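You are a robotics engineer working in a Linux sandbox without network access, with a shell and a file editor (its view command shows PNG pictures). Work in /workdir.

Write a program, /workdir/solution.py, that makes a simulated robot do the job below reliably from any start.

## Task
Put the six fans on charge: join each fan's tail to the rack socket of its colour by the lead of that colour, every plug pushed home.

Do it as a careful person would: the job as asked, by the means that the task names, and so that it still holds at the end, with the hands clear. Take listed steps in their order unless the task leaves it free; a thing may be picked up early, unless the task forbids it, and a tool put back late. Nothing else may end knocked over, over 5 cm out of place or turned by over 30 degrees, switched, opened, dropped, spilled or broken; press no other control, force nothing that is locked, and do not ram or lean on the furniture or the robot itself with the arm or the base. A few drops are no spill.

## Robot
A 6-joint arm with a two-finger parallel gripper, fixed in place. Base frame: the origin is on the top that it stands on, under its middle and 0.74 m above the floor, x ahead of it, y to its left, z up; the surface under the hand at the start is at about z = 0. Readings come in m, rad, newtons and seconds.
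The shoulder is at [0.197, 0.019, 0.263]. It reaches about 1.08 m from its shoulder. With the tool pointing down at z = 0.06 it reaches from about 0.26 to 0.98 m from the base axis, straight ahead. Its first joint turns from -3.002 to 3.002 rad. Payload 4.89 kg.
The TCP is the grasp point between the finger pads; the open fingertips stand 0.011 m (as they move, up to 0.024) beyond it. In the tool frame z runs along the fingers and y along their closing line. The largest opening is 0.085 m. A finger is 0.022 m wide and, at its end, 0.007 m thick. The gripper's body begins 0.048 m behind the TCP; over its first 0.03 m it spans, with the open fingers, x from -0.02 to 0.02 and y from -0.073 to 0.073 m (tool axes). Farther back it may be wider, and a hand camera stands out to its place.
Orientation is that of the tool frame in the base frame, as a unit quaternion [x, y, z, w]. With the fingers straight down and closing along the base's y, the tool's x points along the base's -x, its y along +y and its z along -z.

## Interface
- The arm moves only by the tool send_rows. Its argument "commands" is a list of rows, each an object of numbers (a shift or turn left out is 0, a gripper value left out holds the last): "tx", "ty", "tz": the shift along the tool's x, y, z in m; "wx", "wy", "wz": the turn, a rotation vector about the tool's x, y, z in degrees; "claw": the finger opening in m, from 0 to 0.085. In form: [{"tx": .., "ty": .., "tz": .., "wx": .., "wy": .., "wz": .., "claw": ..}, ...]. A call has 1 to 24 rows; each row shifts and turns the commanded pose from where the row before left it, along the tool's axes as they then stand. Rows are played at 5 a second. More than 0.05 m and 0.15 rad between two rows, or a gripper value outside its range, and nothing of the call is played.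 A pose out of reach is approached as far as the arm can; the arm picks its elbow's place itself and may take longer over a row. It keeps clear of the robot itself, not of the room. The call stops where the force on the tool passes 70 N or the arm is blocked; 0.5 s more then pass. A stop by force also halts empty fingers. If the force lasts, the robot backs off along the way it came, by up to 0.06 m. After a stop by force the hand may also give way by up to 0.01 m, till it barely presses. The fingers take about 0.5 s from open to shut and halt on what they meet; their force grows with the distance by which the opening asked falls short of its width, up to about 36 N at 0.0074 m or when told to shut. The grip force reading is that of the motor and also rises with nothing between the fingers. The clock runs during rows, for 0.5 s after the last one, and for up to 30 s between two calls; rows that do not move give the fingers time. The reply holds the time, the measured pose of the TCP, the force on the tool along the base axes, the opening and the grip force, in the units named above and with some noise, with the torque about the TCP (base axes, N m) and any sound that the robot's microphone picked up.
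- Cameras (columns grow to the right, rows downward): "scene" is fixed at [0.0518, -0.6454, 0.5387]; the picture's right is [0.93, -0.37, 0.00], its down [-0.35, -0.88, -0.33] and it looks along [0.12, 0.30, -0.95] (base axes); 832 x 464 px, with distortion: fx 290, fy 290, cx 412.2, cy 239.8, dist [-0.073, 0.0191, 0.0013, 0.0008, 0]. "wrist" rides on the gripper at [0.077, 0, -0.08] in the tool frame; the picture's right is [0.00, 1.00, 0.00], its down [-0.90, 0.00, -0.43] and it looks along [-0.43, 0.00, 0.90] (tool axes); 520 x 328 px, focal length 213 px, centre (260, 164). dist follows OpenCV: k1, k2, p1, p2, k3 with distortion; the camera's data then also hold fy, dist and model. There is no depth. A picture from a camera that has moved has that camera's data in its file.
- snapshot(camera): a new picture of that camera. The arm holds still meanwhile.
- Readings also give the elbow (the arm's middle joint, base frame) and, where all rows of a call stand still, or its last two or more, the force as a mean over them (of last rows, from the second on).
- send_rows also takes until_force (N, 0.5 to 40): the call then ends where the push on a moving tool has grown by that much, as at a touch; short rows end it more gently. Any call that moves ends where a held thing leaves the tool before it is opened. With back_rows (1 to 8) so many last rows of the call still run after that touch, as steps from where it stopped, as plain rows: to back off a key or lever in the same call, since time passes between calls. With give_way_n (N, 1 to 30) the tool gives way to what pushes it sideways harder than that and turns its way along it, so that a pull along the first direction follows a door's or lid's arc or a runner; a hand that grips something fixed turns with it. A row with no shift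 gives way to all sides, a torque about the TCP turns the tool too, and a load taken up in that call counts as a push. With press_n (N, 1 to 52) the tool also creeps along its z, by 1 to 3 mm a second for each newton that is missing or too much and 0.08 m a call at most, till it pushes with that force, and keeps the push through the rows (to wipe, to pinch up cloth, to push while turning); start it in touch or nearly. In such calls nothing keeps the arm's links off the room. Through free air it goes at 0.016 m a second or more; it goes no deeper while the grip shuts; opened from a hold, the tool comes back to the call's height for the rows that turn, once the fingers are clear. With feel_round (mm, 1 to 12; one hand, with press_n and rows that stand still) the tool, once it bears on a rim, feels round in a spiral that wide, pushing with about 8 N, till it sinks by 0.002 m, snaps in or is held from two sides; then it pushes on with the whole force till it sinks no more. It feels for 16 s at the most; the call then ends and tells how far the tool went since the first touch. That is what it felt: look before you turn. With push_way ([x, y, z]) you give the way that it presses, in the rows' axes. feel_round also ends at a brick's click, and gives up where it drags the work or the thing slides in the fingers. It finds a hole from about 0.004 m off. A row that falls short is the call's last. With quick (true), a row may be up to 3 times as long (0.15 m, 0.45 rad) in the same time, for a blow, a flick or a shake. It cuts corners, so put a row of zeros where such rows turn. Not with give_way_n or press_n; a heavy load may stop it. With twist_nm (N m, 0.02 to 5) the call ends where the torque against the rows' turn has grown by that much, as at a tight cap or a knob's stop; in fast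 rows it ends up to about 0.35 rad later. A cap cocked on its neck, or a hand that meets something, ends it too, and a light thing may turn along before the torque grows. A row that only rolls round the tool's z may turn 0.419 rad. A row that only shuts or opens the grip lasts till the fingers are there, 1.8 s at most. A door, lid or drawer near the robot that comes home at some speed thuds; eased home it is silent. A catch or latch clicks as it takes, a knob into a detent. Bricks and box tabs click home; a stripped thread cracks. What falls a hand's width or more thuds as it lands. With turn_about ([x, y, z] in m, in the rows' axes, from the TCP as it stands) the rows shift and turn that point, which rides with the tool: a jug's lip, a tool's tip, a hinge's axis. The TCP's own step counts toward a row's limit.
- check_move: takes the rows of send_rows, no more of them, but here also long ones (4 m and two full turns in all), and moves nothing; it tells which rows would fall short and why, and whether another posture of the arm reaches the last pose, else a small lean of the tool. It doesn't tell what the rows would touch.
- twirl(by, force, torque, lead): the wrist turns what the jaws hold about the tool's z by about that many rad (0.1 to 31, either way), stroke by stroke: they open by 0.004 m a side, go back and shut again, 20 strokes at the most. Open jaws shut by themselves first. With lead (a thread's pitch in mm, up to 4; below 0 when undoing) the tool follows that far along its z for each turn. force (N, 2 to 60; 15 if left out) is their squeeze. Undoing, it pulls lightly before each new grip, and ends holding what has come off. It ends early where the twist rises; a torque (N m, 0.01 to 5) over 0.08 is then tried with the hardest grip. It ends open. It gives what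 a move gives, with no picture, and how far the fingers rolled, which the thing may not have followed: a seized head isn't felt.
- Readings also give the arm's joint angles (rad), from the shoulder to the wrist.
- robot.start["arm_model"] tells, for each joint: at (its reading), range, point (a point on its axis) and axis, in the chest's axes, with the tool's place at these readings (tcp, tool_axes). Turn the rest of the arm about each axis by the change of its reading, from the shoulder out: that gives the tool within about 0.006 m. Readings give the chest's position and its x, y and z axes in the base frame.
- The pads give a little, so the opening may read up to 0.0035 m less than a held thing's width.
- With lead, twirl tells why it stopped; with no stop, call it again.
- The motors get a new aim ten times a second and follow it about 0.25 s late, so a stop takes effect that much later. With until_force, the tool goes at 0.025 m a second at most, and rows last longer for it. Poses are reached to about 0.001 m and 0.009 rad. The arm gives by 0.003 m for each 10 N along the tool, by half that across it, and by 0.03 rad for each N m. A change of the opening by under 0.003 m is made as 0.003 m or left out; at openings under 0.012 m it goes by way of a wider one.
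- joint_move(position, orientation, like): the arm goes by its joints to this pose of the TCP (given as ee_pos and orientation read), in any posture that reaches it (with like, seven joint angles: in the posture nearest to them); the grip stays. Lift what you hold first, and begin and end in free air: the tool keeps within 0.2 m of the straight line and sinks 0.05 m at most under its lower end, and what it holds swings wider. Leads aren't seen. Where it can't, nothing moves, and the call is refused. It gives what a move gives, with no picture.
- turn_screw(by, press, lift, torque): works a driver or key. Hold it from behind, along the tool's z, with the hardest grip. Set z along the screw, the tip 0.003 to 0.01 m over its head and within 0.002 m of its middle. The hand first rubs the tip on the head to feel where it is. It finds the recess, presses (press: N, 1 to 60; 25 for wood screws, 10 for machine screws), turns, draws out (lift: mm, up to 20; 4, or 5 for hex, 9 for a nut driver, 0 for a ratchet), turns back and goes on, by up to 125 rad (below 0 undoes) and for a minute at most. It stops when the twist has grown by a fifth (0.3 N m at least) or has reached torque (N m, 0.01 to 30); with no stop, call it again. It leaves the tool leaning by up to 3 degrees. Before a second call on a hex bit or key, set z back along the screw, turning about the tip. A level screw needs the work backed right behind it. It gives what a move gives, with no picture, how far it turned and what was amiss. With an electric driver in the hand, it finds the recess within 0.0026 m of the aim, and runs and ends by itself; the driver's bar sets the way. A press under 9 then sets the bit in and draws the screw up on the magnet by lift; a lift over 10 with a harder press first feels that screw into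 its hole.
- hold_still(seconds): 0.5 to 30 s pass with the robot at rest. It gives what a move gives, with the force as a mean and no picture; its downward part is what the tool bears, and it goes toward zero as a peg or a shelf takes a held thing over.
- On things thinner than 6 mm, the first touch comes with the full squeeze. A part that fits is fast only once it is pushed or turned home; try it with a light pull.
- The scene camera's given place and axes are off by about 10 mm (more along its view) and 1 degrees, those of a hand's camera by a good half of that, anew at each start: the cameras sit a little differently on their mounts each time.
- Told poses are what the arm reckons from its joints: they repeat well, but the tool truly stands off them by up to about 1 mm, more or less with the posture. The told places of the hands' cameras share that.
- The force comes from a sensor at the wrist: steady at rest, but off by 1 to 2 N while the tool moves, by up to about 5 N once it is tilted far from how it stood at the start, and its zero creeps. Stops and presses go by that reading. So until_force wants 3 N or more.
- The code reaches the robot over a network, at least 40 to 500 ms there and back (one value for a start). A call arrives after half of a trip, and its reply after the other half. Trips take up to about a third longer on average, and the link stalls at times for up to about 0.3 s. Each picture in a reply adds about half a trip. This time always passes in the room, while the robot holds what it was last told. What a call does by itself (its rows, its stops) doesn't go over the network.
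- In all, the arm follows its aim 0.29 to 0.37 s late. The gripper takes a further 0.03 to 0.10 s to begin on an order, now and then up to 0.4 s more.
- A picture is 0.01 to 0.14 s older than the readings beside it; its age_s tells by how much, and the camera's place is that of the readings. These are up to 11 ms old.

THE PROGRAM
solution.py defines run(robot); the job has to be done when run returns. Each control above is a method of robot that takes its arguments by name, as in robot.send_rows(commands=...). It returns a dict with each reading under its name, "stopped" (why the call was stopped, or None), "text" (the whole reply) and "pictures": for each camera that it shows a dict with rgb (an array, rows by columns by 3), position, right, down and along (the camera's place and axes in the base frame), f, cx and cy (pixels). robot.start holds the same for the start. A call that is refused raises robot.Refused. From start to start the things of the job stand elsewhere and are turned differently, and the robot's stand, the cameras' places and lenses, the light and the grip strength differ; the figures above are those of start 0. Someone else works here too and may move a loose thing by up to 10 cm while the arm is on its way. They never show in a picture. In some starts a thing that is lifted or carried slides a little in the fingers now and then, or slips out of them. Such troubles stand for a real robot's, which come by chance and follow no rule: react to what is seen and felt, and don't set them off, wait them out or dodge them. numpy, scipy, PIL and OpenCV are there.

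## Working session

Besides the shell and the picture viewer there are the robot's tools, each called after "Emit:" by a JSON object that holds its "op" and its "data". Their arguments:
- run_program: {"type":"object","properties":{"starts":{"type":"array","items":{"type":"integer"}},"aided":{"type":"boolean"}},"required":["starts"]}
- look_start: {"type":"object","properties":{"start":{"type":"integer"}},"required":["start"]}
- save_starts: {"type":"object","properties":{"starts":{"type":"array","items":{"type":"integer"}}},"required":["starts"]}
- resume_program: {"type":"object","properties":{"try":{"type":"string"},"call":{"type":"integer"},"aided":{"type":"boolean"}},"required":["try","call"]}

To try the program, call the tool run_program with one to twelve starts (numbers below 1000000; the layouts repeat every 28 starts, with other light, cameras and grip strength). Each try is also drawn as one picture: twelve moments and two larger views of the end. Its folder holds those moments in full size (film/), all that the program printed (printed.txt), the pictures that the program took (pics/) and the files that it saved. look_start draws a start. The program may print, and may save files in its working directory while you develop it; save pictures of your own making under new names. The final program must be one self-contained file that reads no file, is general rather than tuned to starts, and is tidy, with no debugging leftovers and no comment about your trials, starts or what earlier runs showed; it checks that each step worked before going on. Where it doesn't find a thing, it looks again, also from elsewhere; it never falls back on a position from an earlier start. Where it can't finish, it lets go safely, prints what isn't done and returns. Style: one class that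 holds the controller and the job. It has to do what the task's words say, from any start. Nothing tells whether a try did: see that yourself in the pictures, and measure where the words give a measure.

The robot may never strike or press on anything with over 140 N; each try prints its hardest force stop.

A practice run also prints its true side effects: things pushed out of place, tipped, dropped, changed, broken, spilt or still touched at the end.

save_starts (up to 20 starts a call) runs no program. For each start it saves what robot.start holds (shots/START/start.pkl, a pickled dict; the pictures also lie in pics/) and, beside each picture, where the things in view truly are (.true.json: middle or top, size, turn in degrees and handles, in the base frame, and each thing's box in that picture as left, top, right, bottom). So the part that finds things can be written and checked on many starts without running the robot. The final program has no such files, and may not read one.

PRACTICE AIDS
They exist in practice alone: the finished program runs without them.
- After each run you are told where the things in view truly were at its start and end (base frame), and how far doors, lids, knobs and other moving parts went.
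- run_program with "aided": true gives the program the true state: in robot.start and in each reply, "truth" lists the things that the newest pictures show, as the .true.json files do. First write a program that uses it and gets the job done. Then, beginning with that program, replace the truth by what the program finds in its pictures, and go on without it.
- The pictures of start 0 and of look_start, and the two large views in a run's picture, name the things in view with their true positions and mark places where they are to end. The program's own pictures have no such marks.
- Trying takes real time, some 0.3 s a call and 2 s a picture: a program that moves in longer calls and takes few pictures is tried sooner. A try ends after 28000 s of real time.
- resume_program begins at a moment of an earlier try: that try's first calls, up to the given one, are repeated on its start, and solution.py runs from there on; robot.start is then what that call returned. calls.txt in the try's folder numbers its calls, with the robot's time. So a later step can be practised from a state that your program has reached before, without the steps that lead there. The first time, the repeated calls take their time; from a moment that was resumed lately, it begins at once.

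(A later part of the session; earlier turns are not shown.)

```bash
cd /workdir && ls && ls src dev && wc -l src/*.py && python3 dev/s.py 029 | head -150
```

```text
dev
pics
runs
shots
solution.py
src
start0
dev:
a.png
b.png
base.py
bench.py
build.sh
cand.py
col.py
col2.py
cs.py
edit.py
grid.py
h.py
h2.py
holes0.py
holes1.py
lab.py
last.sh
lay.py
lay2.py
lay3.py
lay4.py
lib.py
m_s0.png
m_s18.png
m_s27.png
m_s9.png
m_w0.png
m_w18.png
m_w27.png
m_w9.png
mont.py
p1.py
p2.py
pit.py
rect.py
roll.py
s.py
src_028
t0.py
t_collect.py
t_dev.py
t_drop.py
t_flip.py
t_flip2.py
t_flip3.py
t_reach.py
t_reach2.py
t_reach3.py
t_white.py
u.py
v.py

src:
a_head.py
b_motion.py
c_rack.py
d_sight.py
e_hands.py
f_job.py
z_run.py
  116 src/a_head.py
  237 src/b_motion.py
  160 src/c_rack.py
  222 src/d_sight.py
  204 src/e_hands.py
  281 src/f_job.py
    4 src/z_run.py
 1224 total
== 029_start1300 home 10 pictures 129 sim 893 real 912 cpu 89 | aside 9 folds 4 impass 0 lag 1
  30 STEP v11 lay_aside large white awk 0.00 covered  loose 
  52 DROP large white [-184.9, 174.9, 239.9]
  54   heard thud [0.7, 0.7, 0.5] [-184.7, 174.7, 239.5]
  55 SETBACK the large white plug slipped out of the fingers
 117 STEP v20 connect large white awk 0.70 covered  loose 12 home 0
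 137 DROP large white [-93.7, 244.6, 299.9]
 138   heard thud [-0.6, -0.1, 0.1] [-93.9, 245.1, 299.7]
 142 SETBACK the large white plug slipped out of the fingers
 345 STEP v48 connect large blue awk 1.20 covered {'blue'} loose 8 home 4
 365 DROP large blue [-9.4, -10.0, 240.0]
 367   heard thud [0.5, 0.6, 0.9] [-9.2, -10.0, 239.7]
 368 SETBACK the large blue plug slipped out of the fingers
 376 STEP v52 lay_aside small white awk 0.07 covered  loose 
 397 DROP small white [-106.5, 168.8, 107.5]
 400 SETBACK the small white plug slipped out of the fingers
 452 STEP v59 connect small pink awk 1.00 covered  loose 8 home 5
 478 STEP v64 connect large white awk 2.40 covered  loose 6 home 6
 498   heard None [6.5, -1.1, -12.3] [-67.9, 179.8, 75.9]
 514  ends v67 [0.3 3.5] TRUE [-54.2, 275.3, 25.3] -1 110
 606 STEP v80 connect small white awk 1.70 covered  loose 3 home 9
 638  ends v84 [0.5 5.4] TRUE [-73.3, 328.3, 59.3] 0 90
 655  ends v87 [0.3 5.2] TRUE [-73.3, 328.3, 59.3] 0 90
 695 STEP v91 connect large blue awk 1.70 covered  loose 2 home 10
 699  seen v92 [-94.7, -11.0, 4.9] 1 flat roll 7 cost 0.30 TRUE [-93.9, -10.4, 8.3] -178 88
 703 SETBACK a finger came down on something
 718 STEP v97 connect large blue awk 3.40 covered  loose 2 home 10
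 722  seen v98 [-94.0, -11.1, 4.3] 1 flat roll -11 cost 0.25 TRUE [-93.9, -10.4, 8.3] -178 89
 727 SETBACK a finger came down on something
   insp [-0.4, -0.0, -0.7, -0.4, -0.8, -0.4, -0.9, -0.4, -1.0, -0.9, -0.5, -0.0, -0.7, -0.6, -0.7, -0.3, -1.0, -0.3, -0.9, -0.8]
== 029_start1301 home 12 pictures 123 sim 989 real 1037 cpu 87 | aside 4 folds 0 impass 0 lag 1
  75 STEP v15 connect large white awk 0.44 covered {'purple'
  95 DROP large white [-130.3, 167.7, 189.9]
  97   heard thud [0.2, -0.6, -0.1] [-130.5, 167.5, 189.8]
  98 SETBACK the large white plug slipped out of the fingers
 107 STEP v19 lay_aside large green awk 0.17 covered {'blue'
 128 DROP large green [-170.2, -2.2, 300.1]
 130   heard thud [-0.3, 0.1, -0.6] [-169.6, -2.2, 300.1]
 133 SETBACK the large green plug slipped out of the fingers
 141 STEP v23 connect large blue awk 1.20 covered {'blue', 'purple'} loose 12 home 0
 180 STEP v26 connect small blue awk 1.20 covered {'blue', 'purple'} loose 12 home 1
 208 STEP v31 connect large white awk 0.70 covered {'purple'} loose 10 home 2
 229 DROP large white [-74.1, 259.9, 300.0]
 230   heard thud [-0.4, -0.2, 0.5] [-74.3, 259.9, 299.7]
 234 SETBACK the large white plug slipped out of the fingers
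 289 STEP v40 connect large green awk 0.98 covered {'purple', 'pink'} loose 10 home 2
 296  seen v41 [-221.0, 14.2, 8.9] 61 edge roll 60 cost 0.52 TRUE [-227.3, 3.1, 12.3] -170 96
 301 SETBACK a finger came down on something
 393 STEP v51 connect small purple awk 0.00 covered {'pink'}
 404 DROP small purple [-80.2, -218.9, 80.8]
 408 SETBACK the small purple plug slipped out of the fingers
 417 STEP v55 connect small purple awk 0.70 covered {'pink'} loose 9 home 3
 556 STEP v71 connect small yellow awk 0.00 covered  loose 6
 558  seen v72 [-75.7, -108.0, 4.5] 11 flat roll -7 cost 0.08 TRUE [-76.1, -107.3, 9.3] 15 76
 565 SETBACK the fingers did not shut on the small yellow plug
 574 STEP v74 connect small yellow awk 0.70 covered  loose 5 home 7
 579  seen v75 [-74.8, -107.8, 4.5] 13 flat roll -8 cost 0.09 TRUE [-75.1, -107.3, 9.3] 17 77
 586 SETBACK the fingers did not shut on the small yellow plug
 604 STEP v80 connect small yellow awk 1.40 covered  loose 5 home 7
 610  seen v81 [-74.5, -107.9, 4.4] 13 flat roll -8 cost 0.09 TRUE [-75.1, -107.3, 9.3] 17 76
 617 SETBACK the fingers did not shut on the small yellow plug
   insp [-0.9, -0.9, -1.2, -1.1, -0.8, -0.4, -1.1, -0.9, -0.7, -1.2, -0.7, -0.0, 0.2, 0.2, 0.3, 0.6, 0.7, 0.4, 0.3, 1.1, 1.3, 0.9, 0.9]
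== 029_start1302 home 12 pictures 95 sim 755 real 815 cpu 65 | aside 4 folds 0 impass 2 lag 2
 180 STEP v27 connect large pink awk 0.00 covered  loose 10 
 208 DROP large pink [-63.8, 164.9, 46.1]
 212 SETBACK the large pink plug slipped out of the fingers
 373 STEP v47 connect large yellow awk 1.00 covered  loose 8 home 4
 423 STEP v51 connect small yellow awk 0.00 covered  loose 8
 434 DROP small yellow [-80.8, -109.3, 81.1]
 438 SETBACK the small yellow plug slipped out of the fingers
 446 STEP v55 connect small yellow awk 0.70 covered  loose 7 home 5
 480 STEP v60 connect large purple awk 0.00 covered  loose 6
 498 DROP large purple [-147.6, -166.1, 300.1]
 500   heard thud [0.3, 0.6, -0.6] [-147.7, -167.1, 300.1]
 501 SETBACK the large purple plug slipped out of the fingers
 510 STEP v64 connect large pink awk 0.70 covered  loose 6 home 6
 547 STEP v67 connect small pink awk 0.60 covered  loose 6 home 7
 642 STEP v80 connect large purple awk 0.70 covered  loose 2 home 10
 692 STEP v83 connect small purple awk 0.00 covered  loose 2
 702 DROP small purple [-77.5, -220.5, 81.3]
 706 SETBACK the small purple plug slipped out of the fingers
 715 STEP v87 connect small purple awk 1.70 covered  loose 1 home 11
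   insp [-0.4, -0.2, -0.6, -0.4, -0.5, -0.2, -1.1, -0.8, -0.7, -0.5, -1.2, -0.9]
== 029_start1305 home 12 pictures 81 sim 656 real 688 cpu 53 | aside 3 folds 0 impass 4 lag 1
  37 STEP v11 lay_aside large white awk 0.00 covered  loose 
  60 DROP large white [-174.1, 129.1, 300.1]
  62   heard thud [-0.3, -0.9, 0.4] [-173.7, 128.5, 300.0]
  65 SETBACK the large white plug slipped out of the fingers
  75 STEP v15 connect large pink awk 0.00 covered {'green', 
  95 DROP large pink [-92.2, 284.7, 107.5]
  98 SETBACK the large pink plug slipped out of the fingers
 106 STEP v19 connect large pink awk 0.70 covered {'green'} loose 12 home 0
 134 DROP large pink [-51.2, 172.6, 173.3]
 136   heard thud [0.3, -0.8, 0.2] [-51.3, 173.0, 173.3]
 137 SETBACK the large pink plug slipped out of the fingers
 146 STEP v23 lay_aside large yellow awk 0.00 covered {'gree
 168 DROP large yellow [-142.3, -304.1, 299.9]
 169   heard thud [0.4, -0.3, 0.6] [-142.0, -304.0, 299.9]
 173 SETBACK the large yellow plug slipped out of the fingers
 256 STEP v35 connect large yellow awk 0.70 covered {'green', 'blue'} loose 10 home 2
 331 STEP v43 connect large white awk 0.98 covered {'green'} loose 8 home 4
 514 STEP v63 connect large pink awk 1.62 covered  loose 4 home 8
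 552 STEP v66 connect small pink awk 1.00 covered  loose 4 home 9
   insp [-1.5, -0.6, -0.5, -0.4, -0.6, -0.4, -1.1, -0.7, -0.5, -0.2, -0.6, -0.4]
== 029_start1311 home 8 pictures 100 sim 621 real 629 cpu 73 | aside 5 folds 4 impass 17 lag 1
  31 STEP v11 lay_aside large white awk 0.00 covered  loose 
  56 DROP large white [-277.0, 47.1, 140.7]
  57   heard thud [0.3, 0.9, 2.1] [-276.8, 47.2, 140.5]
  58 SETBACK the large white plug slipped out of the fingers
 142 STEP v23 connect large white awk 0.70 covered  loose 10 home 2
 217 STEP v31 lay_aside large green awk 0.00 covered  loose 
 231 DROP large green [-102.9, -72.0, 162.4]
 232   heard thud [1.2, 0.2, 1.3] [-103.2, -71.7, 162.6]
 234 SETBACK the large green plug slipped out of the fingers
 240 STEP v35 lay_aside large blue awk 0.00 covered  loose 8
 255 DROP large blue [-91.9, 13.8, 245.1]
 256   heard thud [-0.0, 0.9, 1.5] [-92.1, 13.8, 245.2]
 258 SETBACK the large blue plug slipped out of the fingers
 265 STEP v39 lay_aside large yellow awk 0.00 covered {'gree
 282 DROP large yellow [-176.5, -165.0, 300.0]
 283   heard thud [-0.2, 1.2, 2.0] [-177.0, -164.9, 299.9]
 286 SETBACK the large yellow plug slipped out of the fingers
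 294 STEP v43 connect large purple awk 1.44 covered {'green', 'blue'} loose 8 home 4
 304 SETBACK the large purple plug is not where it was expected
 316 STEP v46 connect large purple awk 0.70 covered {'green', 'blue'} loose 8 home 4
 351 STEP v49 connect small purple awk 1.00 covered {'green', 'blue'} loose 8 home 5
 376 STEP v54 connect large green awk 2.18 covered {'green', 'blue'} loose 6 home 6
 391   heard thud [0.7, 0.5, 1.3] [-89.8, 9.6, 300.0]
 409 STEP v57 connect small green awk 1.20 covered {'green', 'blue'} loose 6 home 7
 432 STEP v62 connect large yellow awk 1.98 covered  loose 4 home 8
 439  seen v63 [-222.0, -195.1, 11.0] 39 edge roll 79 cost 0.40 TRUE [-221.2, -195.8, 14.2] 148 66
 447 SETBACK a finger came down on something
 464 STEP v68 connect large blue awk 2.70 covered  loose 4 home 8
 472 SETBACK a finger came down on something
 487 STEP v74 connect large yellow awk 2.40 covered  loose 4 home 8
   insp [-1.4, -0.9, -0.8, -0.7, -0.7, -1.0, -0.3, -0.1, -1.2, -0.8, -0.6, -0.6, -1.0, -1.2, -0.4, -0.2]
== 029_start1314 home 12 pictures 97 sim 858 real 876 cpu 62 | aside 4 folds 2 impass 0 lag 1
 162 STEP v23 connect large white awk 0.00 covered {'green',
 180 DROP large white [-239.3, 156.7, 42.5]
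 184 SETBACK the large white plug slipped out of the fingers
 196 STEP v27 connect large white awk 0.70 covered {'green', 'blue'} loose 10 home 2
 223 DROP large white [-42.8, 290.1, 186.7]
 224   heard thud [0.4, 0.3, 0.6] [-42.4, 290.3, 186.5]
 226 SETBACK the large white plug slipped out of the fingers
 416 STEP v47 connect small yellow awk 0.00 covered {'white'
 428 DROP small yellow [-76.4, -107.8, 42.5]
 433 SETBACK the small yellow plug slipped out of the fingers
 443 STEP v51 connect small yellow awk 0.70 covered {'green', 'blue'} loose 7 home 5
 479 STEP v56 connect large white awk 1.40 covered {'green', 'blue'} loose 6 home 6
 496 DROP large white [-70.3, 272.1, 61.1]
```

```bash
cd /workdir && cat src/a_head.py src/b_motion.py
```

```text
"""Puts six fans on charge: each lead's large plug goes into the rack socket of its
colour and its small plug into the tail of the fan of that colour.

Lengths are in m and angles in rad. The rack frame has its origin on the table under
the middle of the row of sockets, x into the rack's face, y to the left and z up.
"""
from collections import Counter
from itertools import product
from types import SimpleNamespace

import cv2
import numpy as np
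from scipy.ndimage import gaussian_filter1d
from scipy.optimize import least_squares
from scipy.spatial.transform import Rotation

COLOURS = ("white", "pink", "green", "blue", "yellow", "purple")
UP = np.array([0.0, 0.0, 1.0])

# The rack, in its own frame: a socket and a fan's port for each colour, left to right.
HOLES = {(colour, kind): np.array([0.0, 0.275 - 0.110 * i + aside, height])
         for i, colour in enumerate(COLOURS)
         for kind, aside, height in (("large", 0.0, 0.026), ("small", 0.053, 0.060))}
FAN_TOP = 0.074

# The plugs: half the body's length, width and thickness, and the metal tip's length.
BODY = {"large": np.array([0.0145, 0.0090, 0.0045]), "small": np.array([0.0125, 0.0065, 0.0040])}
TIP = {"large": 0.010, "small": 0.007}
OTHER_END = {"large": "small", "small": "large"}
ROUNDING = 0.0015
# Where to try a plug that meets its hole's rim: (left, up) from the hole's middle.
OFFSETS = np.array([(0, 0), (0, 2), (0, -2), (2, 0), (-2, 0), (0, 4), (0, -4)]) * 0.001
# What a plug looks like from above: zones (back, front, inner, outer) and their weights.
PLUG_PATTERN = ((-0.012, 0.012, 0.0, 0.0045, 1.0), (-0.030, -0.016, 0.0, 0.0015, 0.35),
                (-0.028, -0.018, 0.005, 0.010, -0.2), (-0.010, 0.010, 0.012, 0.015, -0.2),
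                (0.017, 0.031, 0.0, 0.005, -0.15))
GOOD_FIT, WORST_FIT = 0.4, 0.9     # costs of a plug's fit to a picture
CORNERS = np.array([(x, y, z) for x in (-1, 1) for y in (-1, 1) for z in (-1, 1)], float)

# How each colour's tint, log(red / green) + i log(blue / green), differs from the table's.
TINTS = {"white": 0.19 - 0.12j, "pink": 0.45 - 0.04j, "green": -0.23 - 0.38j,
         "blue": -0.18 + 0.15j, "yellow": 0.21 - 0.68j, "purple": 0.40 + 0.25j}
DEPTHS = {"white": (0.6, 1.1), "blue": (0.0, 1.5)}    # the range of a tint's strength, where it is unusual
BURNT = np.log(255.0)               # the level from which a channel is overexposed
TABLE, OTHER, UNSEEN = 6, 7, 8      # labels besides the colours' numbers

# The map of the table in front of the rack.
CELL = 0.001
MAP = np.stack([*np.meshgrid(np.arange(-0.48, 0.0, CELL), np.arange(-0.56, 0.56, CELL),
                             indexing="ij"), np.full((480, 1120), 0.004)], -1)

# The arm and its hand.
FIRST_JOINT = np.array([0.06, 0.0, 0.263])
WRIST_BEHIND, WRIST_ASIDE, WRIST_LINK = 0.242, 0.133, 0.100
UPPER_ARM, FOREARM = 0.425, 0.392
SPAN = (0.160, 0.807)      # from the shoulder to the first wrist joint
FOREARM_DIP = 0.45         # the least that the forearm must slope while the wrist is folded
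ROLL_RANGE = 3.02          # of the last joint, either way
CAMERA, CAMERA_TILT = np.array([0.077, 0.0, -0.080]), 0.4452
FINGERTIP = 0.0233         # beyond the TCP, when nearly shut
FINGER_WIDTH = 0.022
GRIP_BACK = 0.005          # the fingers take a plug this far behind its body's middle
LEVEL_GRIP = np.diag([-1.0, 1.0, -1.0])    # a held plug's axes in the tool frame
CLEAR = 0.118              # TCP height at which the fingers pass over everything


def turn(vector):
    return Rotation.from_rotvec(vector).as_matrix()


def wrap(angle):
    return (angle + np.pi) % (2 * np.pi) - np.pi


def grown(mask, pixels):
    return cv2.dilate(mask.astype(np.uint8), np.ones((2 * pixels + 1, 2 * pixels + 1))) > 0


def heading(yaw):
    return np.array([np.cos(yaw), np.sin(yaw), 0.0])


def tool_axes(yaw, lean=0.0):
    """Fingers down, camera looking towards yaw; lean tips the fingers that way."""
    left = heading(yaw + np.pi / 2)
    along = heading(yaw) * np.sin(lean) - UP * np.cos(lean)
    return np.column_stack([np.cross(left, along), left, along])


def yaw_of(axes):
    return np.arctan2(-axes[0, 1], axes[1, 1])


class Trouble(Exception):
    """A step that did not work."""


class FanCharger:
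    """The controller and the job."""

    def __init__(self, robot):
        self.robot = robot
        self.reading = robot.start
        self.aim, self.aim_axes = self.measured()
        self.mount = np.zeros(6)
        self.origin, self.yaw = np.zeros(3), 0.0
        self.holes = {key: place.copy() for key, place in HOLES.items()}
        self.table_tint = -0.19 + 0.15j
        self.home = set()              # (colour, kind) of the plugs that are pushed home
        self.setbacks = Counter()      # failed steps, by (colour, kind)
        self.shifts = Counter()        # how often each lead has been laid aside
        self.held = None               # the plug in the fingers, with its pose in the tool frame
        self.shaken = False            # whether a plug that was home may have come out
        self.ways = {}                 # by colour: the posture and the place for landing its lead
        self.chart, self.loose, self.covered = None, {}, set()

    # ------------------------------------------------------------------ motion

    def measured(self):
        return (np.array(self.reading["ee_pos"], float),
                Rotation.from_quat(self.reading["orientation"]).as_matrix())

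    def to_base(self, point):
        return self.origin + np.asarray(point, float) @ turn(UP * self.yaw).T

    def to_rack(self, point):
        return (np.asarray(point, float) - self.origin) @ turn(UP * self.yaw)

    def pose(self, point, yaw=0.0, lean=0.0):
        """A pose of the tool in the base frame, from its place in the rack frame."""
        return self.to_base(point), tool_axes(self.yaw + yaw, lean)

    @property
    def folded(self):
        """Whether the wrist is folded back under the forearm, as it must be near the foot."""
        return self.reading["joint angles"][5] < 0

    def within_reach(self, position, axes, folded=None, berth=0.0):
        """The position, moved towards or away from the arm's foot until it is in reach.

        berth: how much farther than needed the hand keeps from the foot while it is high up.
        """
        wrist = position - WRIST_BEHIND * axes[:, 2] - FIRST_JOINT
        if self.folded if folded is None else folded:
            elbow = wrist[2] + FOREARM * np.sin(FOREARM_DIP)
            far = np.hypot(np.sqrt(max(UPPER_ARM ** 2 - elbow ** 2, 0.0)) + FOREARM * np.cos(FOREARM_DIP)
                           - WRIST_LINK, WRIST_ASIDE)
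            near = np.interp(position[2], (0.10, 0.15), (0.188, 0.235))
        else:
            near, far = (np.hypot(np.sqrt(max(span ** 2 - wrist[2] ** 2, 0.11 ** 2)) + WRIST_LINK,
                                  WRIST_ASIDE) for span in SPAN)
        near += berth * np.clip((position[2] - CLEAR - 0.01) / 0.05, 0.0, 1.0)
        radius = np.hypot(*wrist[:2])
        outward = np.array([wrist[0], wrist[1], 0.0]) / radius
        return position + outward * (np.clip(radius, near, far) - radius)

    def roll_joint(self, position, axes, folded=None):
        """The last joint's angle at a pose with the fingers roughly down."""
        wrist = position - WRIST_BEHIND * axes[:, 2] - FIRST_JOINT
        aside = np.arcsin(min(1.0, WRIST_ASIDE / np.hypot(*wrist[:2])))
        return wrap(np.arctan2(wrist[1], wrist[0]) - aside - yaw_of(axes)
                    + np.pi * (self.folded if folded is None else folded))

    def within_roll(self, position, axes):
        """The axes, turned about the vertical as far as the last joint's range demands."""
        roll = self.roll_joint(position, axes)
        return turn(UP * (roll - np.clip(roll, 0.03 - ROLL_RANGE, ROLL_RANGE - 0.03))) @ axes

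    def can_take(self, pose, folded, margin=0.0):
        """Whether the arm, in this posture, can take the pose and roll on by the margin."""
        return (np.linalg.norm(self.within_reach(*pose, folded) - pose[0]) < 1e-4
                and abs(self.roll_joint(*pose, folded)) < ROLL_RANGE - margin)

    def stretched(self, pose, pivot):
        """The pose, tipped outwards about a point of the tool if it is a little too far."""
        position, axes = pose
        outward = np.r_[(position - FIRST_JOINT)[:2], 0.0]
        outward /= np.linalg.norm(outward)
        excess = (position - self.within_reach(position, axes, False)) @ outward
        tipped = turn(np.cross(outward, UP) * np.clip(excess / WRIST_BEHIND, 0.0, 0.16)) @ axes
        return position + (axes - tipped) @ pivot, tipped

    def rows_to(self, poses):
        """One row for each pose, starting from the present aim."""
        rows, position, axes = [], self.aim, self.aim_axes
        for next_position, next_axes in poses:
            shift = axes.T @ (next_position - position)
            twist = np.degrees(Rotation.from_matrix(axes.T @ next_axes).as_rotvec())
            rows.append(dict(zip(("tx", "ty", "tz", "wx", "wy", "wz"),
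                                 map(float, np.r_[shift, twist]))))
            position, axes = next_position, next_axes
        return rows

    def path(self, goals, step=0.04, exact=False, berth=0.0):
        """Short steps through the goals, turning the way round that the wrist allows."""
        poses, (position, axes) = [], (self.aim, self.aim_axes)
        for goal, goal_axes in goals:
            if not exact:
                goal = self.within_reach(goal, goal_axes, berth=berth)
                goal_axes = self.within_roll(goal, goal_axes)
            swing = wrap(yaw_of(goal_axes) - yaw_of(axes))
            rolled = self.roll_joint(goal, goal_axes) - self.roll_joint(position, axes)
            if abs(rolled) > 1.0 and abs(rolled + swing) > np.pi:
                swing -= 2 * np.pi * np.sign(swing)
            tilt = Rotation.from_matrix(axes.T @ turn(-UP * swing) @ goal_axes).as_rotvec()
            count = int(np.ceil(max(np.linalg.norm(goal - position) / step, 1,
                                    (abs(swing) + np.linalg.norm(tilt)) / min(0.14, 4 * step + 0.03))))
            for part in np.arange(1, count + 1) / count:
                between = position + part * (goal - position)
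                between_axes = turn(UP * swing * part) @ axes @ turn(tilt * part)
                if not exact:
                    between = self.within_reach(between, between_axes, berth=berth)
                    between_axes = self.within_roll(between, between_axes)
                poses.append((between, between_axes))
            position, axes = poses[-1]
        evened, last = [], (self.aim, self.aim_axes)
        for position, axes in poses:
            twist = Rotation.from_matrix(last[1].T @ axes).as_rotvec()
            count = int(max(np.linalg.norm(position - last[0]) / 0.049, np.linalg.norm(twist) / 0.148)) + 1
            evened += [(last[0] + part * (position - last[0]), last[1] @ turn(part * twist))
                       for part in np.arange(1, count + 1) / count]
            last = position, axes
        return evened

    def passable(self, poses):
        """Whether the arm can go through the poses without meeting its own stand."""
        some = poses[::-(len(poses) // 24 + 1)][::-1]
        return not self.robot.check_move(commands=self.rows_to(some)).get("would fall short")

    def move(self, *goals, claw=None, step=0.04, rest=0, exact=False, **options):
        """Moves through the goals; tells whether the tool got there unhindered."""
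        poses = self.path(goals, step, exact)
        if not exact and any(position[2] > CLEAR + 0.02 for position, _ in poses):
            wider = (self.path(goals, step, exact, berth) for berth in (0.0, 0.05, 0.10, 0.15, 0.20))
            poses = next(filter(self.passable, wider), poses)
        poses += [poses[-1] if poses else (self.aim, self.aim_axes)] * rest
        for first in range(0, len(poses), 24):
            batch = poses[first:first + 24]
            rows = self.rows_to(batch)
            if claw is not None:
                rows[0]["claw"] = float(claw)
            self.reading = self.robot.send_rows(commands=rows, **options)
            if not self.follow(batch):
                return False
        return True

    def follow(self, poses):
        """Keeps the aim in step with the robot's after a call; False if it ended early."""
        position, axes = self.measured()
        start, (self.aim, self.aim_axes) = self.aim, poses[-1]
        self.shaken |= self.heard("pop")

        def lag():
            return position - self.aim, Rotation.from_matrix(self.aim_axes.T @ axes).as_rotvec()

        off, twist = lag()
        if self.reading["stopped"]:
            way = self.aim - start
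            straight = np.linalg.norm(twist) < 0.06 and np.linalg.norm(way) > 1e-4
            along = start + way * ((position - start) @ way) / (way @ way) if straight else position
            if straight and np.linalg.norm(along - position) < 0.004:
                self.aim = along
            else:
                self.aim, self.aim_axes = position, axes
            return False
        if np.linalg.norm(self.reading["contact_force"]) > 4.0:
            return True
        if np.linalg.norm(off) > 0.002 or np.linalg.norm(twist) > 0.02:
            self.reading = self.robot.hold_still(seconds=0.7)
            position, axes = self.measured()
            off, twist = lag()
        trust = 1.0 if np.linalg.norm(off) > 0.002 or np.linalg.norm(twist) > 0.02 else 0.3
        self.aim, self.aim_axes = self.aim + trust * off, self.aim_axes @ turn(trust * twist)
        return np.linalg.norm(off) < 0.008 and np.linalg.norm(twist) < 0.05

    def heard(self, sound):
        return sound in str(self.reading.get("heard", ""))

    def grip(self, opening):
        self.move(claw=opening, rest=2)
        return self.reading["finger_gap"]

    def fold(self, folded):
        """Folds the wrist back or out again, in free air over the table."""
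        for radius, x in ((0.41, -0.12), (0.41, 0.0), (0.44, -0.06), (0.37, -0.06), (0.41, -0.22)):
            if folded == self.folded:
                return
            way = (self.to_base((x, 0.0, 0.0)) - FIRST_JOINT) * (1, 1, 0)
            place = FIRST_JOINT * (1, 1, 0) + radius * way / np.linalg.norm(way) + 0.22 * UP
            roll = np.copysign(np.pi / 2, self.roll_joint(self.aim, self.aim_axes))
            axes = tool_axes(self.roll_joint(place, tool_axes(0.0)) - roll)
            self.travel((place, axes))
            like = np.array(self.reading["joint angles"], float)
            like[4:] = like[4] + (-np.pi if folded else np.pi), -like[5], -roll
            try:
                self.reading = self.robot.joint_move(position=place.tolist(), like=like.tolist(),
                                                     orientation=Rotation.from_matrix(axes).as_quat().tolist())
            except self.robot.Refused:
                continue
            self.aim, self.aim_axes = self.measured()
        if folded != self.folded:
            raise Trouble("the wrist did not fold")

    def travel(self, goal, **options):
        """Goes to a pose in free air, rising first and sinking last."""
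        height = max(CLEAR, min(self.aim[2], goal[0][2]))
        goals = [goal]
        if goal[0][2] < height - 0.002:
            goals.insert(0, (np.r_[goal[0][:2], height], goal[1]))
        if self.aim[2] < height - 0.002:
            goals.insert(0, (np.r_[self.aim[:2], height], self.aim_axes))
        return self.move(*goals, **options)

    # ----------------------------------------------------------------- cameras

    def as_view(self, picture, on_hand):
        return SimpleNamespace(
            rgb=picture["rgb"], position=np.array(picture["position"], float),
            axes=np.column_stack([picture["right"], picture["down"], picture["along"]]),
            focal=np.array([picture["f"], picture.get("fy", picture["f"])]),
            centre=np.array([picture["cx"], picture["cy"]]) - 0.5,
            dist=picture.get("dist"), on_hand=on_hand, gap=self.reading["finger_gap"], seen=None)

    def look(self, camera="wrist"):
        return self.as_view(self.robot.snapshot(camera=camera)["pictures"][camera],
                            camera == "wrist")

    def eye(self, view):
        """A view's true place and axes, with the hand camera's mounting error taken out."""
        if not view.on_hand:
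            return view.position, view.axes
        return view.position + view.axes @ self.mount[:3], view.axes @ turn(self.mount[3:])

    def project(self, view, points):
        """Pixels of points given in the base frame; far outside for those out of view."""
        position, axes = self.eye(view)
        local = (points - position) @ axes
        flat = local[..., :2] / np.maximum(local[..., 2:], 1e-3)
        if view.dist is not None:
            k1, k2, p1, p2, k3 = view.dist
            x, y = flat[..., 0], flat[..., 1]
            r2 = np.minimum(x * x + y * y, 3.5)
            radial = 1 + r2 * (k1 + r2 * (k2 + r2 * k3))
            flat = np.stack([x * radial + 2 * p1 * x * y + p2 * (r2 + 2 * x * x),
                             y * radial + 2 * p2 * x * y + p1 * (r2 + 2 * y * y)], -1)
        return np.where(local[..., 2:] > 0.01, flat * view.focal + view.centre, -1e4)

    def sample(self, view, image, points, outside=0, mode=cv2.INTER_LINEAR):
        """An image of this view, read off at a grid of points in the base frame."""
        pixels = np.clip(self.project(view, points), -1e4, 1e4).astype(np.float32)
        return cv2.remap(image, pixels[..., 0], pixels[..., 1], mode,
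                         borderMode=cv2.BORDER_CONSTANT, borderValue=outside)
```

```bash
cd /workdir && cat src/c_rack.py src/d_sight.py
```

```text
    # ---------------------------------------------------------------- the rack

    @staticmethod
    def hue_masks(rgb):
        """Rough masks of the five bright colours, for a first search in the whole room."""
        hue, strength, value = cv2.split(cv2.cvtColor(rgb.astype(np.float32) / 255, cv2.COLOR_RGB2HSV))
        bright = value > 0.42
        return {"pink": bright & ((hue > 315) | (hue < 2)) & (strength > 0.14) & (strength < 0.6),
                "green": bright & (hue > 115) & (hue < 165) & (strength > 0.2),
                "blue": (value > 0.6) & (hue > 200) & (hue < 225) & (strength > 0.42),
                "yellow": bright & (hue > 40) & (hue < 68) & (strength > 0.3),
                "purple": bright & (hue > 250) & (hue < 300) & (strength > 0.2)}

    def match_fans(self, views):
        """Lays the row of fans over the views: (about how many match, origin, yaw)."""
        cell, count = 0.008, 300
        ticks = (np.arange(count) - count / 2) * cell
        grid = np.stack([*np.meshgrid(ticks, ticks, indexing="ij"), np.full((count, count), FAN_TOP)], -1)
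        maps = {}
        for view in views:
            for colour, mask in self.hue_masks(view.rgb).items():
                flat = self.sample(view, cv2.GaussianBlur(mask.astype(np.float32), (0, 0), 1.0), grid)
                maps[colour] = np.maximum(maps.get(colour, 0), cv2.GaussianBlur(flat, (0, 0), 0.7))
        maps = {colour: np.pad(flat, 60) for colour, flat in maps.items()}
        marks = [(depth, 0.0, 0.2) for depth in (0.01, 0.035, 0.075, 0.125, 0.15)]
        marks += [(-0.035, 0.0, -0.15), (0.04, 0.055, -0.3), (0.04, -0.055, -0.3)]
        best = (0.0, None, None)
        for yaw in np.radians(np.arange(0, 360, 2.0)):
            score = np.zeros((count, count), np.float32)
            for colour, flat in maps.items():
                fan = 0.0
                for depth, aside, weight in marks:
                    spot = depth * heading(yaw) + (HOLES[colour, "small"][1] + aside) * heading(yaw + np.pi / 2)
                    i, j = np.round(spot[:2] / cell).astype(int) + 60
                    fan = fan + weight * flat[i:i + count, j:j + count]
                score += np.minimum(fan / 0.6, 1.0) * 0.8 + fan * 0.2
            i, j = np.unravel_index(score.argmax(), score.shape)
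            if score[i, j] > best[0]:
                best = (float(score[i, j]), np.array([ticks[i], ticks[j], 0.0]), yaw)
        return best

    def swing_to(self, position, axes):
        """Goes to a far pose high up, in an arc round the arm's foot."""
        height = max(self.aim[2], position[2])
        start, end = (complex(*(place - FIRST_JOINT)[:2]) for place in (self.aim, position))
        rolls = self.roll_joint(self.aim, self.aim_axes), self.roll_joint(position, axes)
        goals = [(np.r_[self.aim[:2], height], self.aim_axes)]
        for part in np.linspace(0, 1, 7)[1:]:
            spot = np.exp((1 - part) * np.log(start) + part * np.log(end))
            place = np.array([spot.real + FIRST_JOINT[0], spot.imag + FIRST_JOINT[1], height])
            roll = (1 - part) * rolls[0] + part * rolls[1]
            goals.append((place, tool_axes(self.roll_joint(place, tool_axes(0.0)) - roll)))
        return self.move(*goals, (position, axes))

    def find_rack(self):
        """Finds the rack roughly, and ends looking down on it."""
        views = [self.as_view(picture, name == "wrist")
                 for name, picture in self.robot.start["pictures"].items()]
        rolls = [-2.4, -1.2, 0.0, 1.2, 2.4]
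        for _ in range(9):
            score, origin, yaw = self.match_fans(views)
            if score >= 2.0:
                self.origin, self.yaw = origin, yaw
                self.swing_to(*self.pose((-0.09, 0.0, 0.32)))
                views = [self.look(), self.look("scene")]
                score, origin, yaw = self.match_fans(views[:1])
                if score >= 3.0:
                    self.origin, self.yaw = origin, yaw
                    return
                if self.match_fans(views)[0] >= 2.0:
                    continue
            if not rolls:
                break
            place = np.r_[self.aim[:2], 0.42]
            yaw = self.roll_joint(place, tool_axes(0.0)) - rolls.pop()
            self.move((place, self.aim_axes), (place, tool_axes(yaw, 0.3)))
            views += [self.look(), self.look("scene")]
        raise Trouble("the rack was not found")

    @staticmethod
    def dark_holes(rgb):
        """The middles of small black patches that have a bright surround."""
        value = rgb.max(2).astype(np.float32)
        around = cv2.morphologyEx(value, cv2.MORPH_CLOSE, np.ones((15, 15), np.uint8))
        count, labels, stats, _ = cv2.connectedComponentsWithStats(
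            ((value < 0.5 * around) & (around > 70)).astype(np.uint8))
        found = []
        for index in range(1, count):
            left, top, width, height, area = stats[index]
            if (not 12 < area < 500 or min(left, top) < 5
                    or left + width > value.shape[1] - 5 or top + height > value.shape[0] - 5):
                continue
            window = np.s_[top - 4:top + height + 4, left - 4:left + width + 4]
            patch, own = value[window], (labels[window] == index).astype(np.uint8)
            near, inner, outer = (cv2.dilate(own, np.ones((size, size), np.uint8)) > 0 for size in (3, 5, 7))
            surround = patch[outer & ~inner]
            light, dark = np.median(surround), np.percentile(patch[own > 0], 30)
            if np.percentile(surround, 5) < 0.55 * light or dark > 0.36 * light:
                continue
            weight = np.clip((0.75 * light - patch) / (0.75 * light - dark), 0, 1) * near
            rows, columns = np.indices(patch.shape)
            found.append(np.array([(weight * columns).sum(), (weight * rows).sum()]) / weight.sum()
                         + (left - 4, top - 4))
        return np.array(found).reshape(-1, 2)

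    def adjust_rack(self, views, spots):
        """Fits the rack's pose, its holes and the camera's mount to the holes seen."""
        keys = list(HOLES)
        nominal = np.array([HOLES[key] for key in keys])
        start = np.r_[self.origin, self.yaw]

        def apply(values):
            self.mount = values[:6]
            self.origin, self.yaw = start[:3] + values[6:9], start[3] + values[9]
            places = nominal + (values[10:].reshape(-1, 3) if len(values) > 10 else 0.0)
            self.holes = dict(zip(keys, places))
            return [self.project(view, self.to_base(places)) for view in views]

        def misfit(values, pairs, slack):
            pixels = apply(values)
            errors = np.array([pixels[i][hole] - spot for i, hole, spot in pairs]).ravel()
            errors = errors / np.sqrt(1 + np.abs(errors) / slack)
            doubt = np.r_[[0.006] * 3, [0.012] * 3, 0.1, 0.1, 0.003, 0.3, [0.0004] * (len(values) - 10)]
            return np.r_[errors / 0.3, values / doubt]

        values = np.r_[self.mount, np.zeros(4)]
        for gate, slack in ((35, 3.0), (14, 1.0), (5, 0.5), (2.5, 0.5)):
            pairs = []
            for i, pixels in enumerate(apply(values)):
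                for hole, pixel in enumerate(pixels):
                    apart = np.linalg.norm(spots[i] - pixel, axis=1)
                    if len(apart) and apart.min() < gate:
                        pairs.append((i, hole, spots[i][apart.argmin()]))
            if len(pairs) < 20:
                apply(np.zeros(10))
                return False
            if gate < 3:
                values = np.r_[values, np.zeros(nominal.size)]
            values = least_squares(misfit, values, args=(pairs, slack), x_scale=0.001, max_nfev=25).x
        apply(values)
        return len({hole for _, hole, _ in pairs}) >= 9

    def measure_rack(self):
        """Looks at the holes from many sides, which also calibrates the hand camera."""
        stations = [(-0.05, 0.24, 0.12, 0.0, 0.0), (-0.03, 0.17, 0.12, 0.0, 0.6),
                    (-0.03, 0.08, 0.13, -0.6, 0.3), (-0.05, 0.02, 0.12, 0.0, 0.0),
                    (-0.03, -0.03, 0.13, 0.6, 0.3), (-0.03, -0.15, 0.12, 0.0, 0.6),
                    (-0.05, -0.20, 0.12, 0.0, 0.0), (-0.04, -0.14, 0.13, -0.5, 0.0)]
        views, spots = [], []
        for shift in (0.0, 0.04):
            for x, y, z, yaw, lean in stations:
                goal = self.pose((x - shift / 2, y - shift, z), yaw, lean)
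                if abs(self.roll_joint(*goal)) < ROLL_RANGE:
                    self.travel(goal, claw=0.085, rest=1)
                    views.append(self.look())
                    spots.append(self.dark_holes(views[-1].rgb))
            if self.adjust_rack(views, spots):
                return
        raise Trouble("the rack's sockets were not found")

    # ----------------------------------------------------- seeing leads and plugs

    def hand_at(self, view):
        """The tool's place and axes in the rack frame when a hand camera view was taken."""
        cosine, sine = np.cos(CAMERA_TILT), np.sin(CAMERA_TILT)
        axes = view.axes @ np.array([[0, 1, 0], [-cosine, 0, -sine], [-sine, 0, cosine]])
        return self.to_rack(view.position - axes @ CAMERA), turn(-UP * self.yaw) @ axes

    def hand_mask(self, view):
        """The pixels that the fingers and their links cover."""
        position, axes = self.hand_at(view)
        inner = view.gap / 2
        finger = [(0.0115, inner, 0.0240), (0.0115, inner + 0.009, 0.0240),
                  (0.0115, inner + 0.018, 0.013), (0.0115, inner + 0.019, -0.018), (0.0115, inner, -0.018)]
        links = [(0.015, inner, -0.008), (0.015, inner + 0.039, -0.012),
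                 (0.022, inner, -0.055), (0.022, 0.085, -0.055)]
        mask = np.zeros(view.rgb.shape[:2], np.uint8)
        for outline in (finger, links):
            for side in (-1, 1):
                points = np.vstack([np.array(outline) * (face, side, 1) for face in (-1, 1)])
                pixels = self.project(view, self.to_base(position + points @ axes.T))
                cv2.fillConvexPoly(mask, cv2.convexHull(np.round(pixels).astype(np.int32)), 1)
        return mask > 0

    def ground(self, view, height):
        """For each pixel, the point of the rack frame that it shows at this height."""
        position, axes = self.eye(view)
        rows, columns = np.indices(view.rgb.shape[:2])
        flat = (np.stack([columns, rows], -1) - view.centre) / view.focal
        rays = np.dstack([flat, np.ones(rows.shape)]) @ axes.T
        return self.to_rack(position + rays * (height - position[2]) / np.minimum(rays[..., 2:], -0.05))

    @staticmethod
    def nearest_colours(tint, lift):
        """For each pixel, the number of the colour that the brightest pixels round it are most like."""
        purity = np.exp(6 * np.clip(lift, 0, 1.2) + 3 * np.minimum(np.abs(tint), 0.5))
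        sums = cv2.GaussianBlur(np.dstack([tint.real * purity, tint.imag * purity, purity]), (0, 0), 0.9)
        pure = (sums[..., 0] + 1j * sums[..., 1]) / sums[..., 2]
        return np.argmin([np.abs(pure - own * np.clip((pure / own).real, *DEPTHS.get(colour, (0.7, 1.5))))
                          for colour, own in TINTS.items()], axis=0)

    @staticmethod
    def mend_glare(labels, burnt):
        """Overexposed pink looks white: gives such patches back to the pink that borders them."""
        white, pink = COLOURS.index("white"), COLOURS.index("pink")
        parts = cv2.connectedComponents(((labels == white) & grown(burnt, 2)).astype(np.uint8))[1]
        for part in np.setdiff1d(parts[grown(labels == pink, 1)], 0):
            patch = parts == part
            border = labels[grown(patch, 2) & ~patch]
            if (border == pink).sum() > max(0.2 * len(border), 2 * (border == white).sum()):
                labels[patch] = pink

    def paint(self, view):
        """Labels a hand camera view's pixels, and rates how much each looks like its lead."""
        if view.seen is not None:
            return view.seen
        logs = np.log(cv2.GaussianBlur(view.rgb.astype(np.float32), (0, 0), 0.6) + 6)
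        level = logs.max(2)
        burnt = level > BURNT
        # An overexposed red or blue is truly higher, the more so the lower the green is.
        logs += (logs > BURNT) * np.clip(BURNT - 0.02 - logs[..., 1:2], 0.0, 0.15)
        tint = logs[..., 0] - logs[..., 1] + 1j * (logs[..., 2] - logs[..., 1])
        hand = self.hand_mask(view)
        ground = self.ground(view, 0.0)
        rack = np.maximum(ground[..., 0], self.ground(view, FAN_TOP)[..., 0]) > -0.002
        foot = np.linalg.norm(ground[..., :2] - self.to_rack(FIRST_JOINT)[:2], axis=2) < 0.16
        table = (np.abs(tint - self.table_tint) < 0.11) & ~hand & ~rack
        if table.sum() > 20000:
            self.table_tint = np.median(tint[table].real) + 1j * np.median(tint[table].imag)
        tint = tint - self.table_tint
        # lift and ridge: how much brighter a pixel is than the table round it, and on its lit side.
        lift = level - np.median(level[table] if table.any() else level)
        for spread, limit in ((25, 0.45), (7, 0.2)):
            weight = (table & (lift < limit)).astype(np.float32)
            lift = lift - (cv2.GaussianBlur(lift * weight, (0, 0), spread)
                           / (cv2.GaussianBlur(weight, (0, 0), spread) + 0.01))
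        ridge = level - cv2.morphologyEx(cv2.GaussianBlur(level, (0, 0), 2.0), cv2.MORPH_OPEN, np.ones((41, 41)))
        likeness = {colour: (tint / own).real - np.maximum(np.abs((tint / own).imag) - 0.3, 0)
                    for colour, own in TINTS.items()}
        likeness["white"] = np.minimum(lift / 0.65, likeness["white"] * 1.4)
        likeness["blue"] = np.minimum(np.minimum(lift, ridge) / 0.55 + likeness["blue"] * 0.36,
                                      likeness["blue"] * 2.5 + 1.5)
        likeness["pink"][burnt] = np.maximum(likeness["pink"][burnt], 0.7)
        nearest = self.nearest_colours(tint, lift)
        strength = np.choose(nearest, list(likeness.values()))
        labels = np.where(strength > 0.45, nearest, np.where(np.abs(tint) < 0.14, TABLE, OTHER)).astype(np.uint8)
        labels[hand | rack | foot] = UNSEEN
        self.mend_glare(labels, burnt)
        view.seen = SimpleNamespace(labels=labels, likeness=likeness, ground=ground,
                                    tint=tint, level=level, lift=lift)
        return view.seen

    def outline(self, view, kind, place, axes, pixels):
        """How many pixels outside the outline of a plug's body each of these pixels lies."""
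        corners = self.project(view, self.to_base(place + (CORNERS * (BODY[kind] - ROUNDING)) @ axes.T))
        edges = corners[[4, 2, 1, 7, 7, 7]] - corners[[0, 0, 0, 3, 5, 6]]
        angles = np.r_[np.arctan2(edges[:, 0], -edges[:, 1]), np.arange(6) * np.pi / 6]
        normals = np.array([np.cos(angles), np.sin(angles)])
        normals = np.hstack([normals, -normals])
        return ((pixels @ normals - (corners @ normals).max(0)).max(1)
                - ROUNDING * self.scale(view, place))

    def scale(self, view, place):
        """Pixels to the metre at a place of the rack frame."""
        position, axes = self.eye(view)
        return view.focal[0] / ((self.to_base(place) - position) @ axes[:, 2])

    def fit_plug(self, view, colour, kind, place, axes, doubt):
        """Fits a plug's body to a view. doubt: of the first guess, along and about its axes."""
        seen, half, doubt = self.paint(view), BODY[kind], np.r_[doubt, 0.3]
        own = COLOURS.index(colour)
        usable = np.isin(seen.labels, (own, TABLE, OTHER))
        scale = self.scale(view, place)
        middle = self.project(view, self.to_base(place))
        rows, columns = np.nonzero(usable)
        window = np.hypot(columns - middle[0], rows - middle[1]) < 0.03 * scale
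        rows, columns = rows[window], columns[window]
        pixels, likeness = np.column_stack([columns, rows]).astype(float), seen.likeness[colour][rows, columns]

        def moved(values):
            return place + axes @ (values * doubt)[:3], axes @ turn((values * doubt)[3:6])

        def misfit(values, band, filled):
            outside = self.outline(view, kind, *moved(values), pixels[band]) - 0.2 - values[6] * doubt[6]
            errors = 0.5 - 0.5 * np.tanh(outside / 1.1) - filled
            return np.r_[errors / np.sqrt(0.06 + 0.12 * np.abs(errors)), values]

        values, result = np.zeros(7), None
        for margin in (0.005, 0.003):
            now, now_axes = moved(values)
            outside = self.outline(view, kind, now, now_axes, pixels) / scale
            core = (outside < 0) & (seen.labels[rows, columns] == own)
            if core.sum() < 8:
                return None
            band = outside < margin
            # The cord, and a white plug's shiny tip, are no part of the outline.
            for end, width in ((-1, 0.004), (1, 0.7 * half[1] * (colour == "white"))):
                for length in np.arange(0.002, 0.012, 0.002):
                    spot = self.project(view, self.to_base(now + now_axes[:, 0] * end * (half[0] + length)))
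                    band &= (np.linalg.norm(pixels - spot, axis=1) >= width * scale) | (outside < -0.002)
            filled = np.clip(likeness[band] / np.median(likeness[core]) * 1.7 - 0.3, 0, 1)
            result = least_squares(misfit, values, args=(band, filled), diff_step=None, max_nfev=12)
            values = result.x
        now, now_axes = moved(values)
        area = 4 * half[0] * half[1] * scale ** 2
        return SimpleNamespace(colour=colour, kind=kind, place=now, axes=now_axes,
                               yaw=np.arctan2(now_axes[1, 0], now_axes[0, 0]),
                               misfit=2 * result.cost / band.sum(), shown=core.sum() / area,
                               off_table=np.mean(seen.labels[rows, columns] == OTHER))

    def likely_plugs(self, view, colour):
        """Places and headings where a thick end of this colour's lead lies on the table."""
        seen, own = self.paint(view), COLOURS.index(colour)
        spots = seen.ground[seen.labels == own][:, :2]
        spots = spots[np.all((spots > MAP[0, 0, :2]) & (spots < MAP[-1, -1, :2]), axis=1)]
        if len(spots) < 15:
            return []
        low, high = (np.maximum((edge - MAP[0, 0, :2]) / CELL, 0).astype(int)
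                     for edge in (spots.min(0) - 0.02, spots.max(0) + 0.02))
        grid = MAP[low[0]:high[0], low[1]:high[1]]
        lit = np.clip(2.0 * seen.lift / max(np.percentile(seen.lift[seen.labels == own], 80), 0.1) - 0.4, 0.0, 1.0)
        worth = np.select([seen.labels == own, np.isin(seen.labels, (TABLE, OTHER))], [lit, 0.0], 0.4)
        flat = self.sample(view, worth.astype(np.float32), self.to_base(grid), outside=0.4)
        offsets = (np.stack(np.indices((65, 65)), -1) - 32) * CELL
        yaws, scores = np.radians(np.arange(0, 360, 10)), []
        for yaw in yaws:
            along, across = offsets @ heading(yaw)[:2], np.abs(offsets @ heading(yaw + np.pi / 2)[:2])
            pattern = 0.0
            for back, front, inner, outer, weight in PLUG_PATTERN:
                zone = (along > back) & (along < front) & (across >= inner) & (across < outer)
                pattern = pattern + weight * zone / zone.sum()
            scores.append(cv2.filter2D(flat, -1, pattern, borderType=cv2.BORDER_REPLICATE))
        best, score, found = np.argmax(scores, axis=0), np.max(scores, axis=0), []
        while len(found) < 5 and score.max() > 0.7:
            cell = np.unravel_index(score.argmax(), score.shape)
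            found.append((grid[cell], yaws[best[cell]], score[cell]))
            score[np.linalg.norm(grid - grid[cell], axis=2) < 0.013] = 0
        return found

    def find_plugs(self, view, colour, kinds):
        """The best match of each kind among this colour's plugs that lie on the table."""
        matches = {kind: [None] for kind in kinds}
        seated = [self.project(view, self.to_base(self.seat(colour, kind))) for kind in self.plugged(colour)]
        for place, yaw, score in self.likely_plugs(view, colour):
            pixel = self.project(view, self.to_base(place))
            if any(np.linalg.norm(pixel - other) < 0.016 * self.scale(view, place) for other in seated):
                continue
            for kind in kinds:
                for roll in (0.0, np.pi / 2):
                    height = BODY[kind][1 if roll else 2]
                    plug = self.fit_plug(view, colour, kind, np.r_[place[:2], height],
                                         turn(UP * yaw) @ turn((roll, 0, 0)),
                                         (0.005, 0.005, 0.001, 0.2, 0.05, 0.3) if not roll else
                                         (0.005, 0.001, 0.005, 0.3, 0.3, 0.05))
                    if plug and plug.shown > 0.35:
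                        plug.cost = plug.misfit + 0.25 * (1.3 - score) + 0.04 * roll + 0.5 * plug.off_table
                        matches[kind].append(plug)
        choices = [[plug for plug in plugs if plug] for plugs in product(*matches.values())]
        best = min((plugs for plugs in choices
                    if len(plugs) < 2 or np.linalg.norm(plugs[0].place - plugs[1].place) > 0.012),
                   key=lambda plugs: sum(min(plug.cost, GOOD_FIT) + 0.2 * plug.cost - GOOD_FIT - 0.2 * WORST_FIT
                                         for plug in plugs))
        return {plug.kind: plug for plug in best}

    def body_ends(self, view, plug):
        """The picture's rows at which a held plug's body ends, at its back and front; or None."""
        seen, half = self.paint(view), BODY[plug.kind]
        position, axes = self.hand_at(view)
        own = TINTS[plug.colour]
        image = np.clip((seen.tint / own).real * abs(own) / 0.25, -0.3, 1.6) + 0.8 * seen.level
        along = np.arange(-0.034, 0.034, 0.0002)
        across = np.outer((-1, 1), np.linspace(half[1] - 0.0022, half[1] - 0.0010, 3)).ravel()
        grid = np.stack([*np.meshgrid(along, across), np.zeros((len(across), len(along)))], -1)
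        points = self.to_base(position + (plug.place + grid @ LEVEL_GRIP.T) @ axes.T)
        rise = gaussian_filter1d(self.sample(view, image.astype(np.float32), points).mean(0), 2.5, order=1) * 8
        back, front = np.meshgrid(along, along, indexing="ij")
        length = 2 * half[0] + 1.2 * half[2]
        score = (np.sqrt(np.outer(np.maximum(rise, 0), np.maximum(-rise, 0)))
                 - 0.1 * ((front - back - length) / 0.005) ** 2 - 0.1 * ((front + back) / 0.02) ** 2)
        if score.max() < 0.15:
            return None
        return self.project(view, points[0, list(np.unravel_index(score.argmax(), score.shape))])[:, 1]
```

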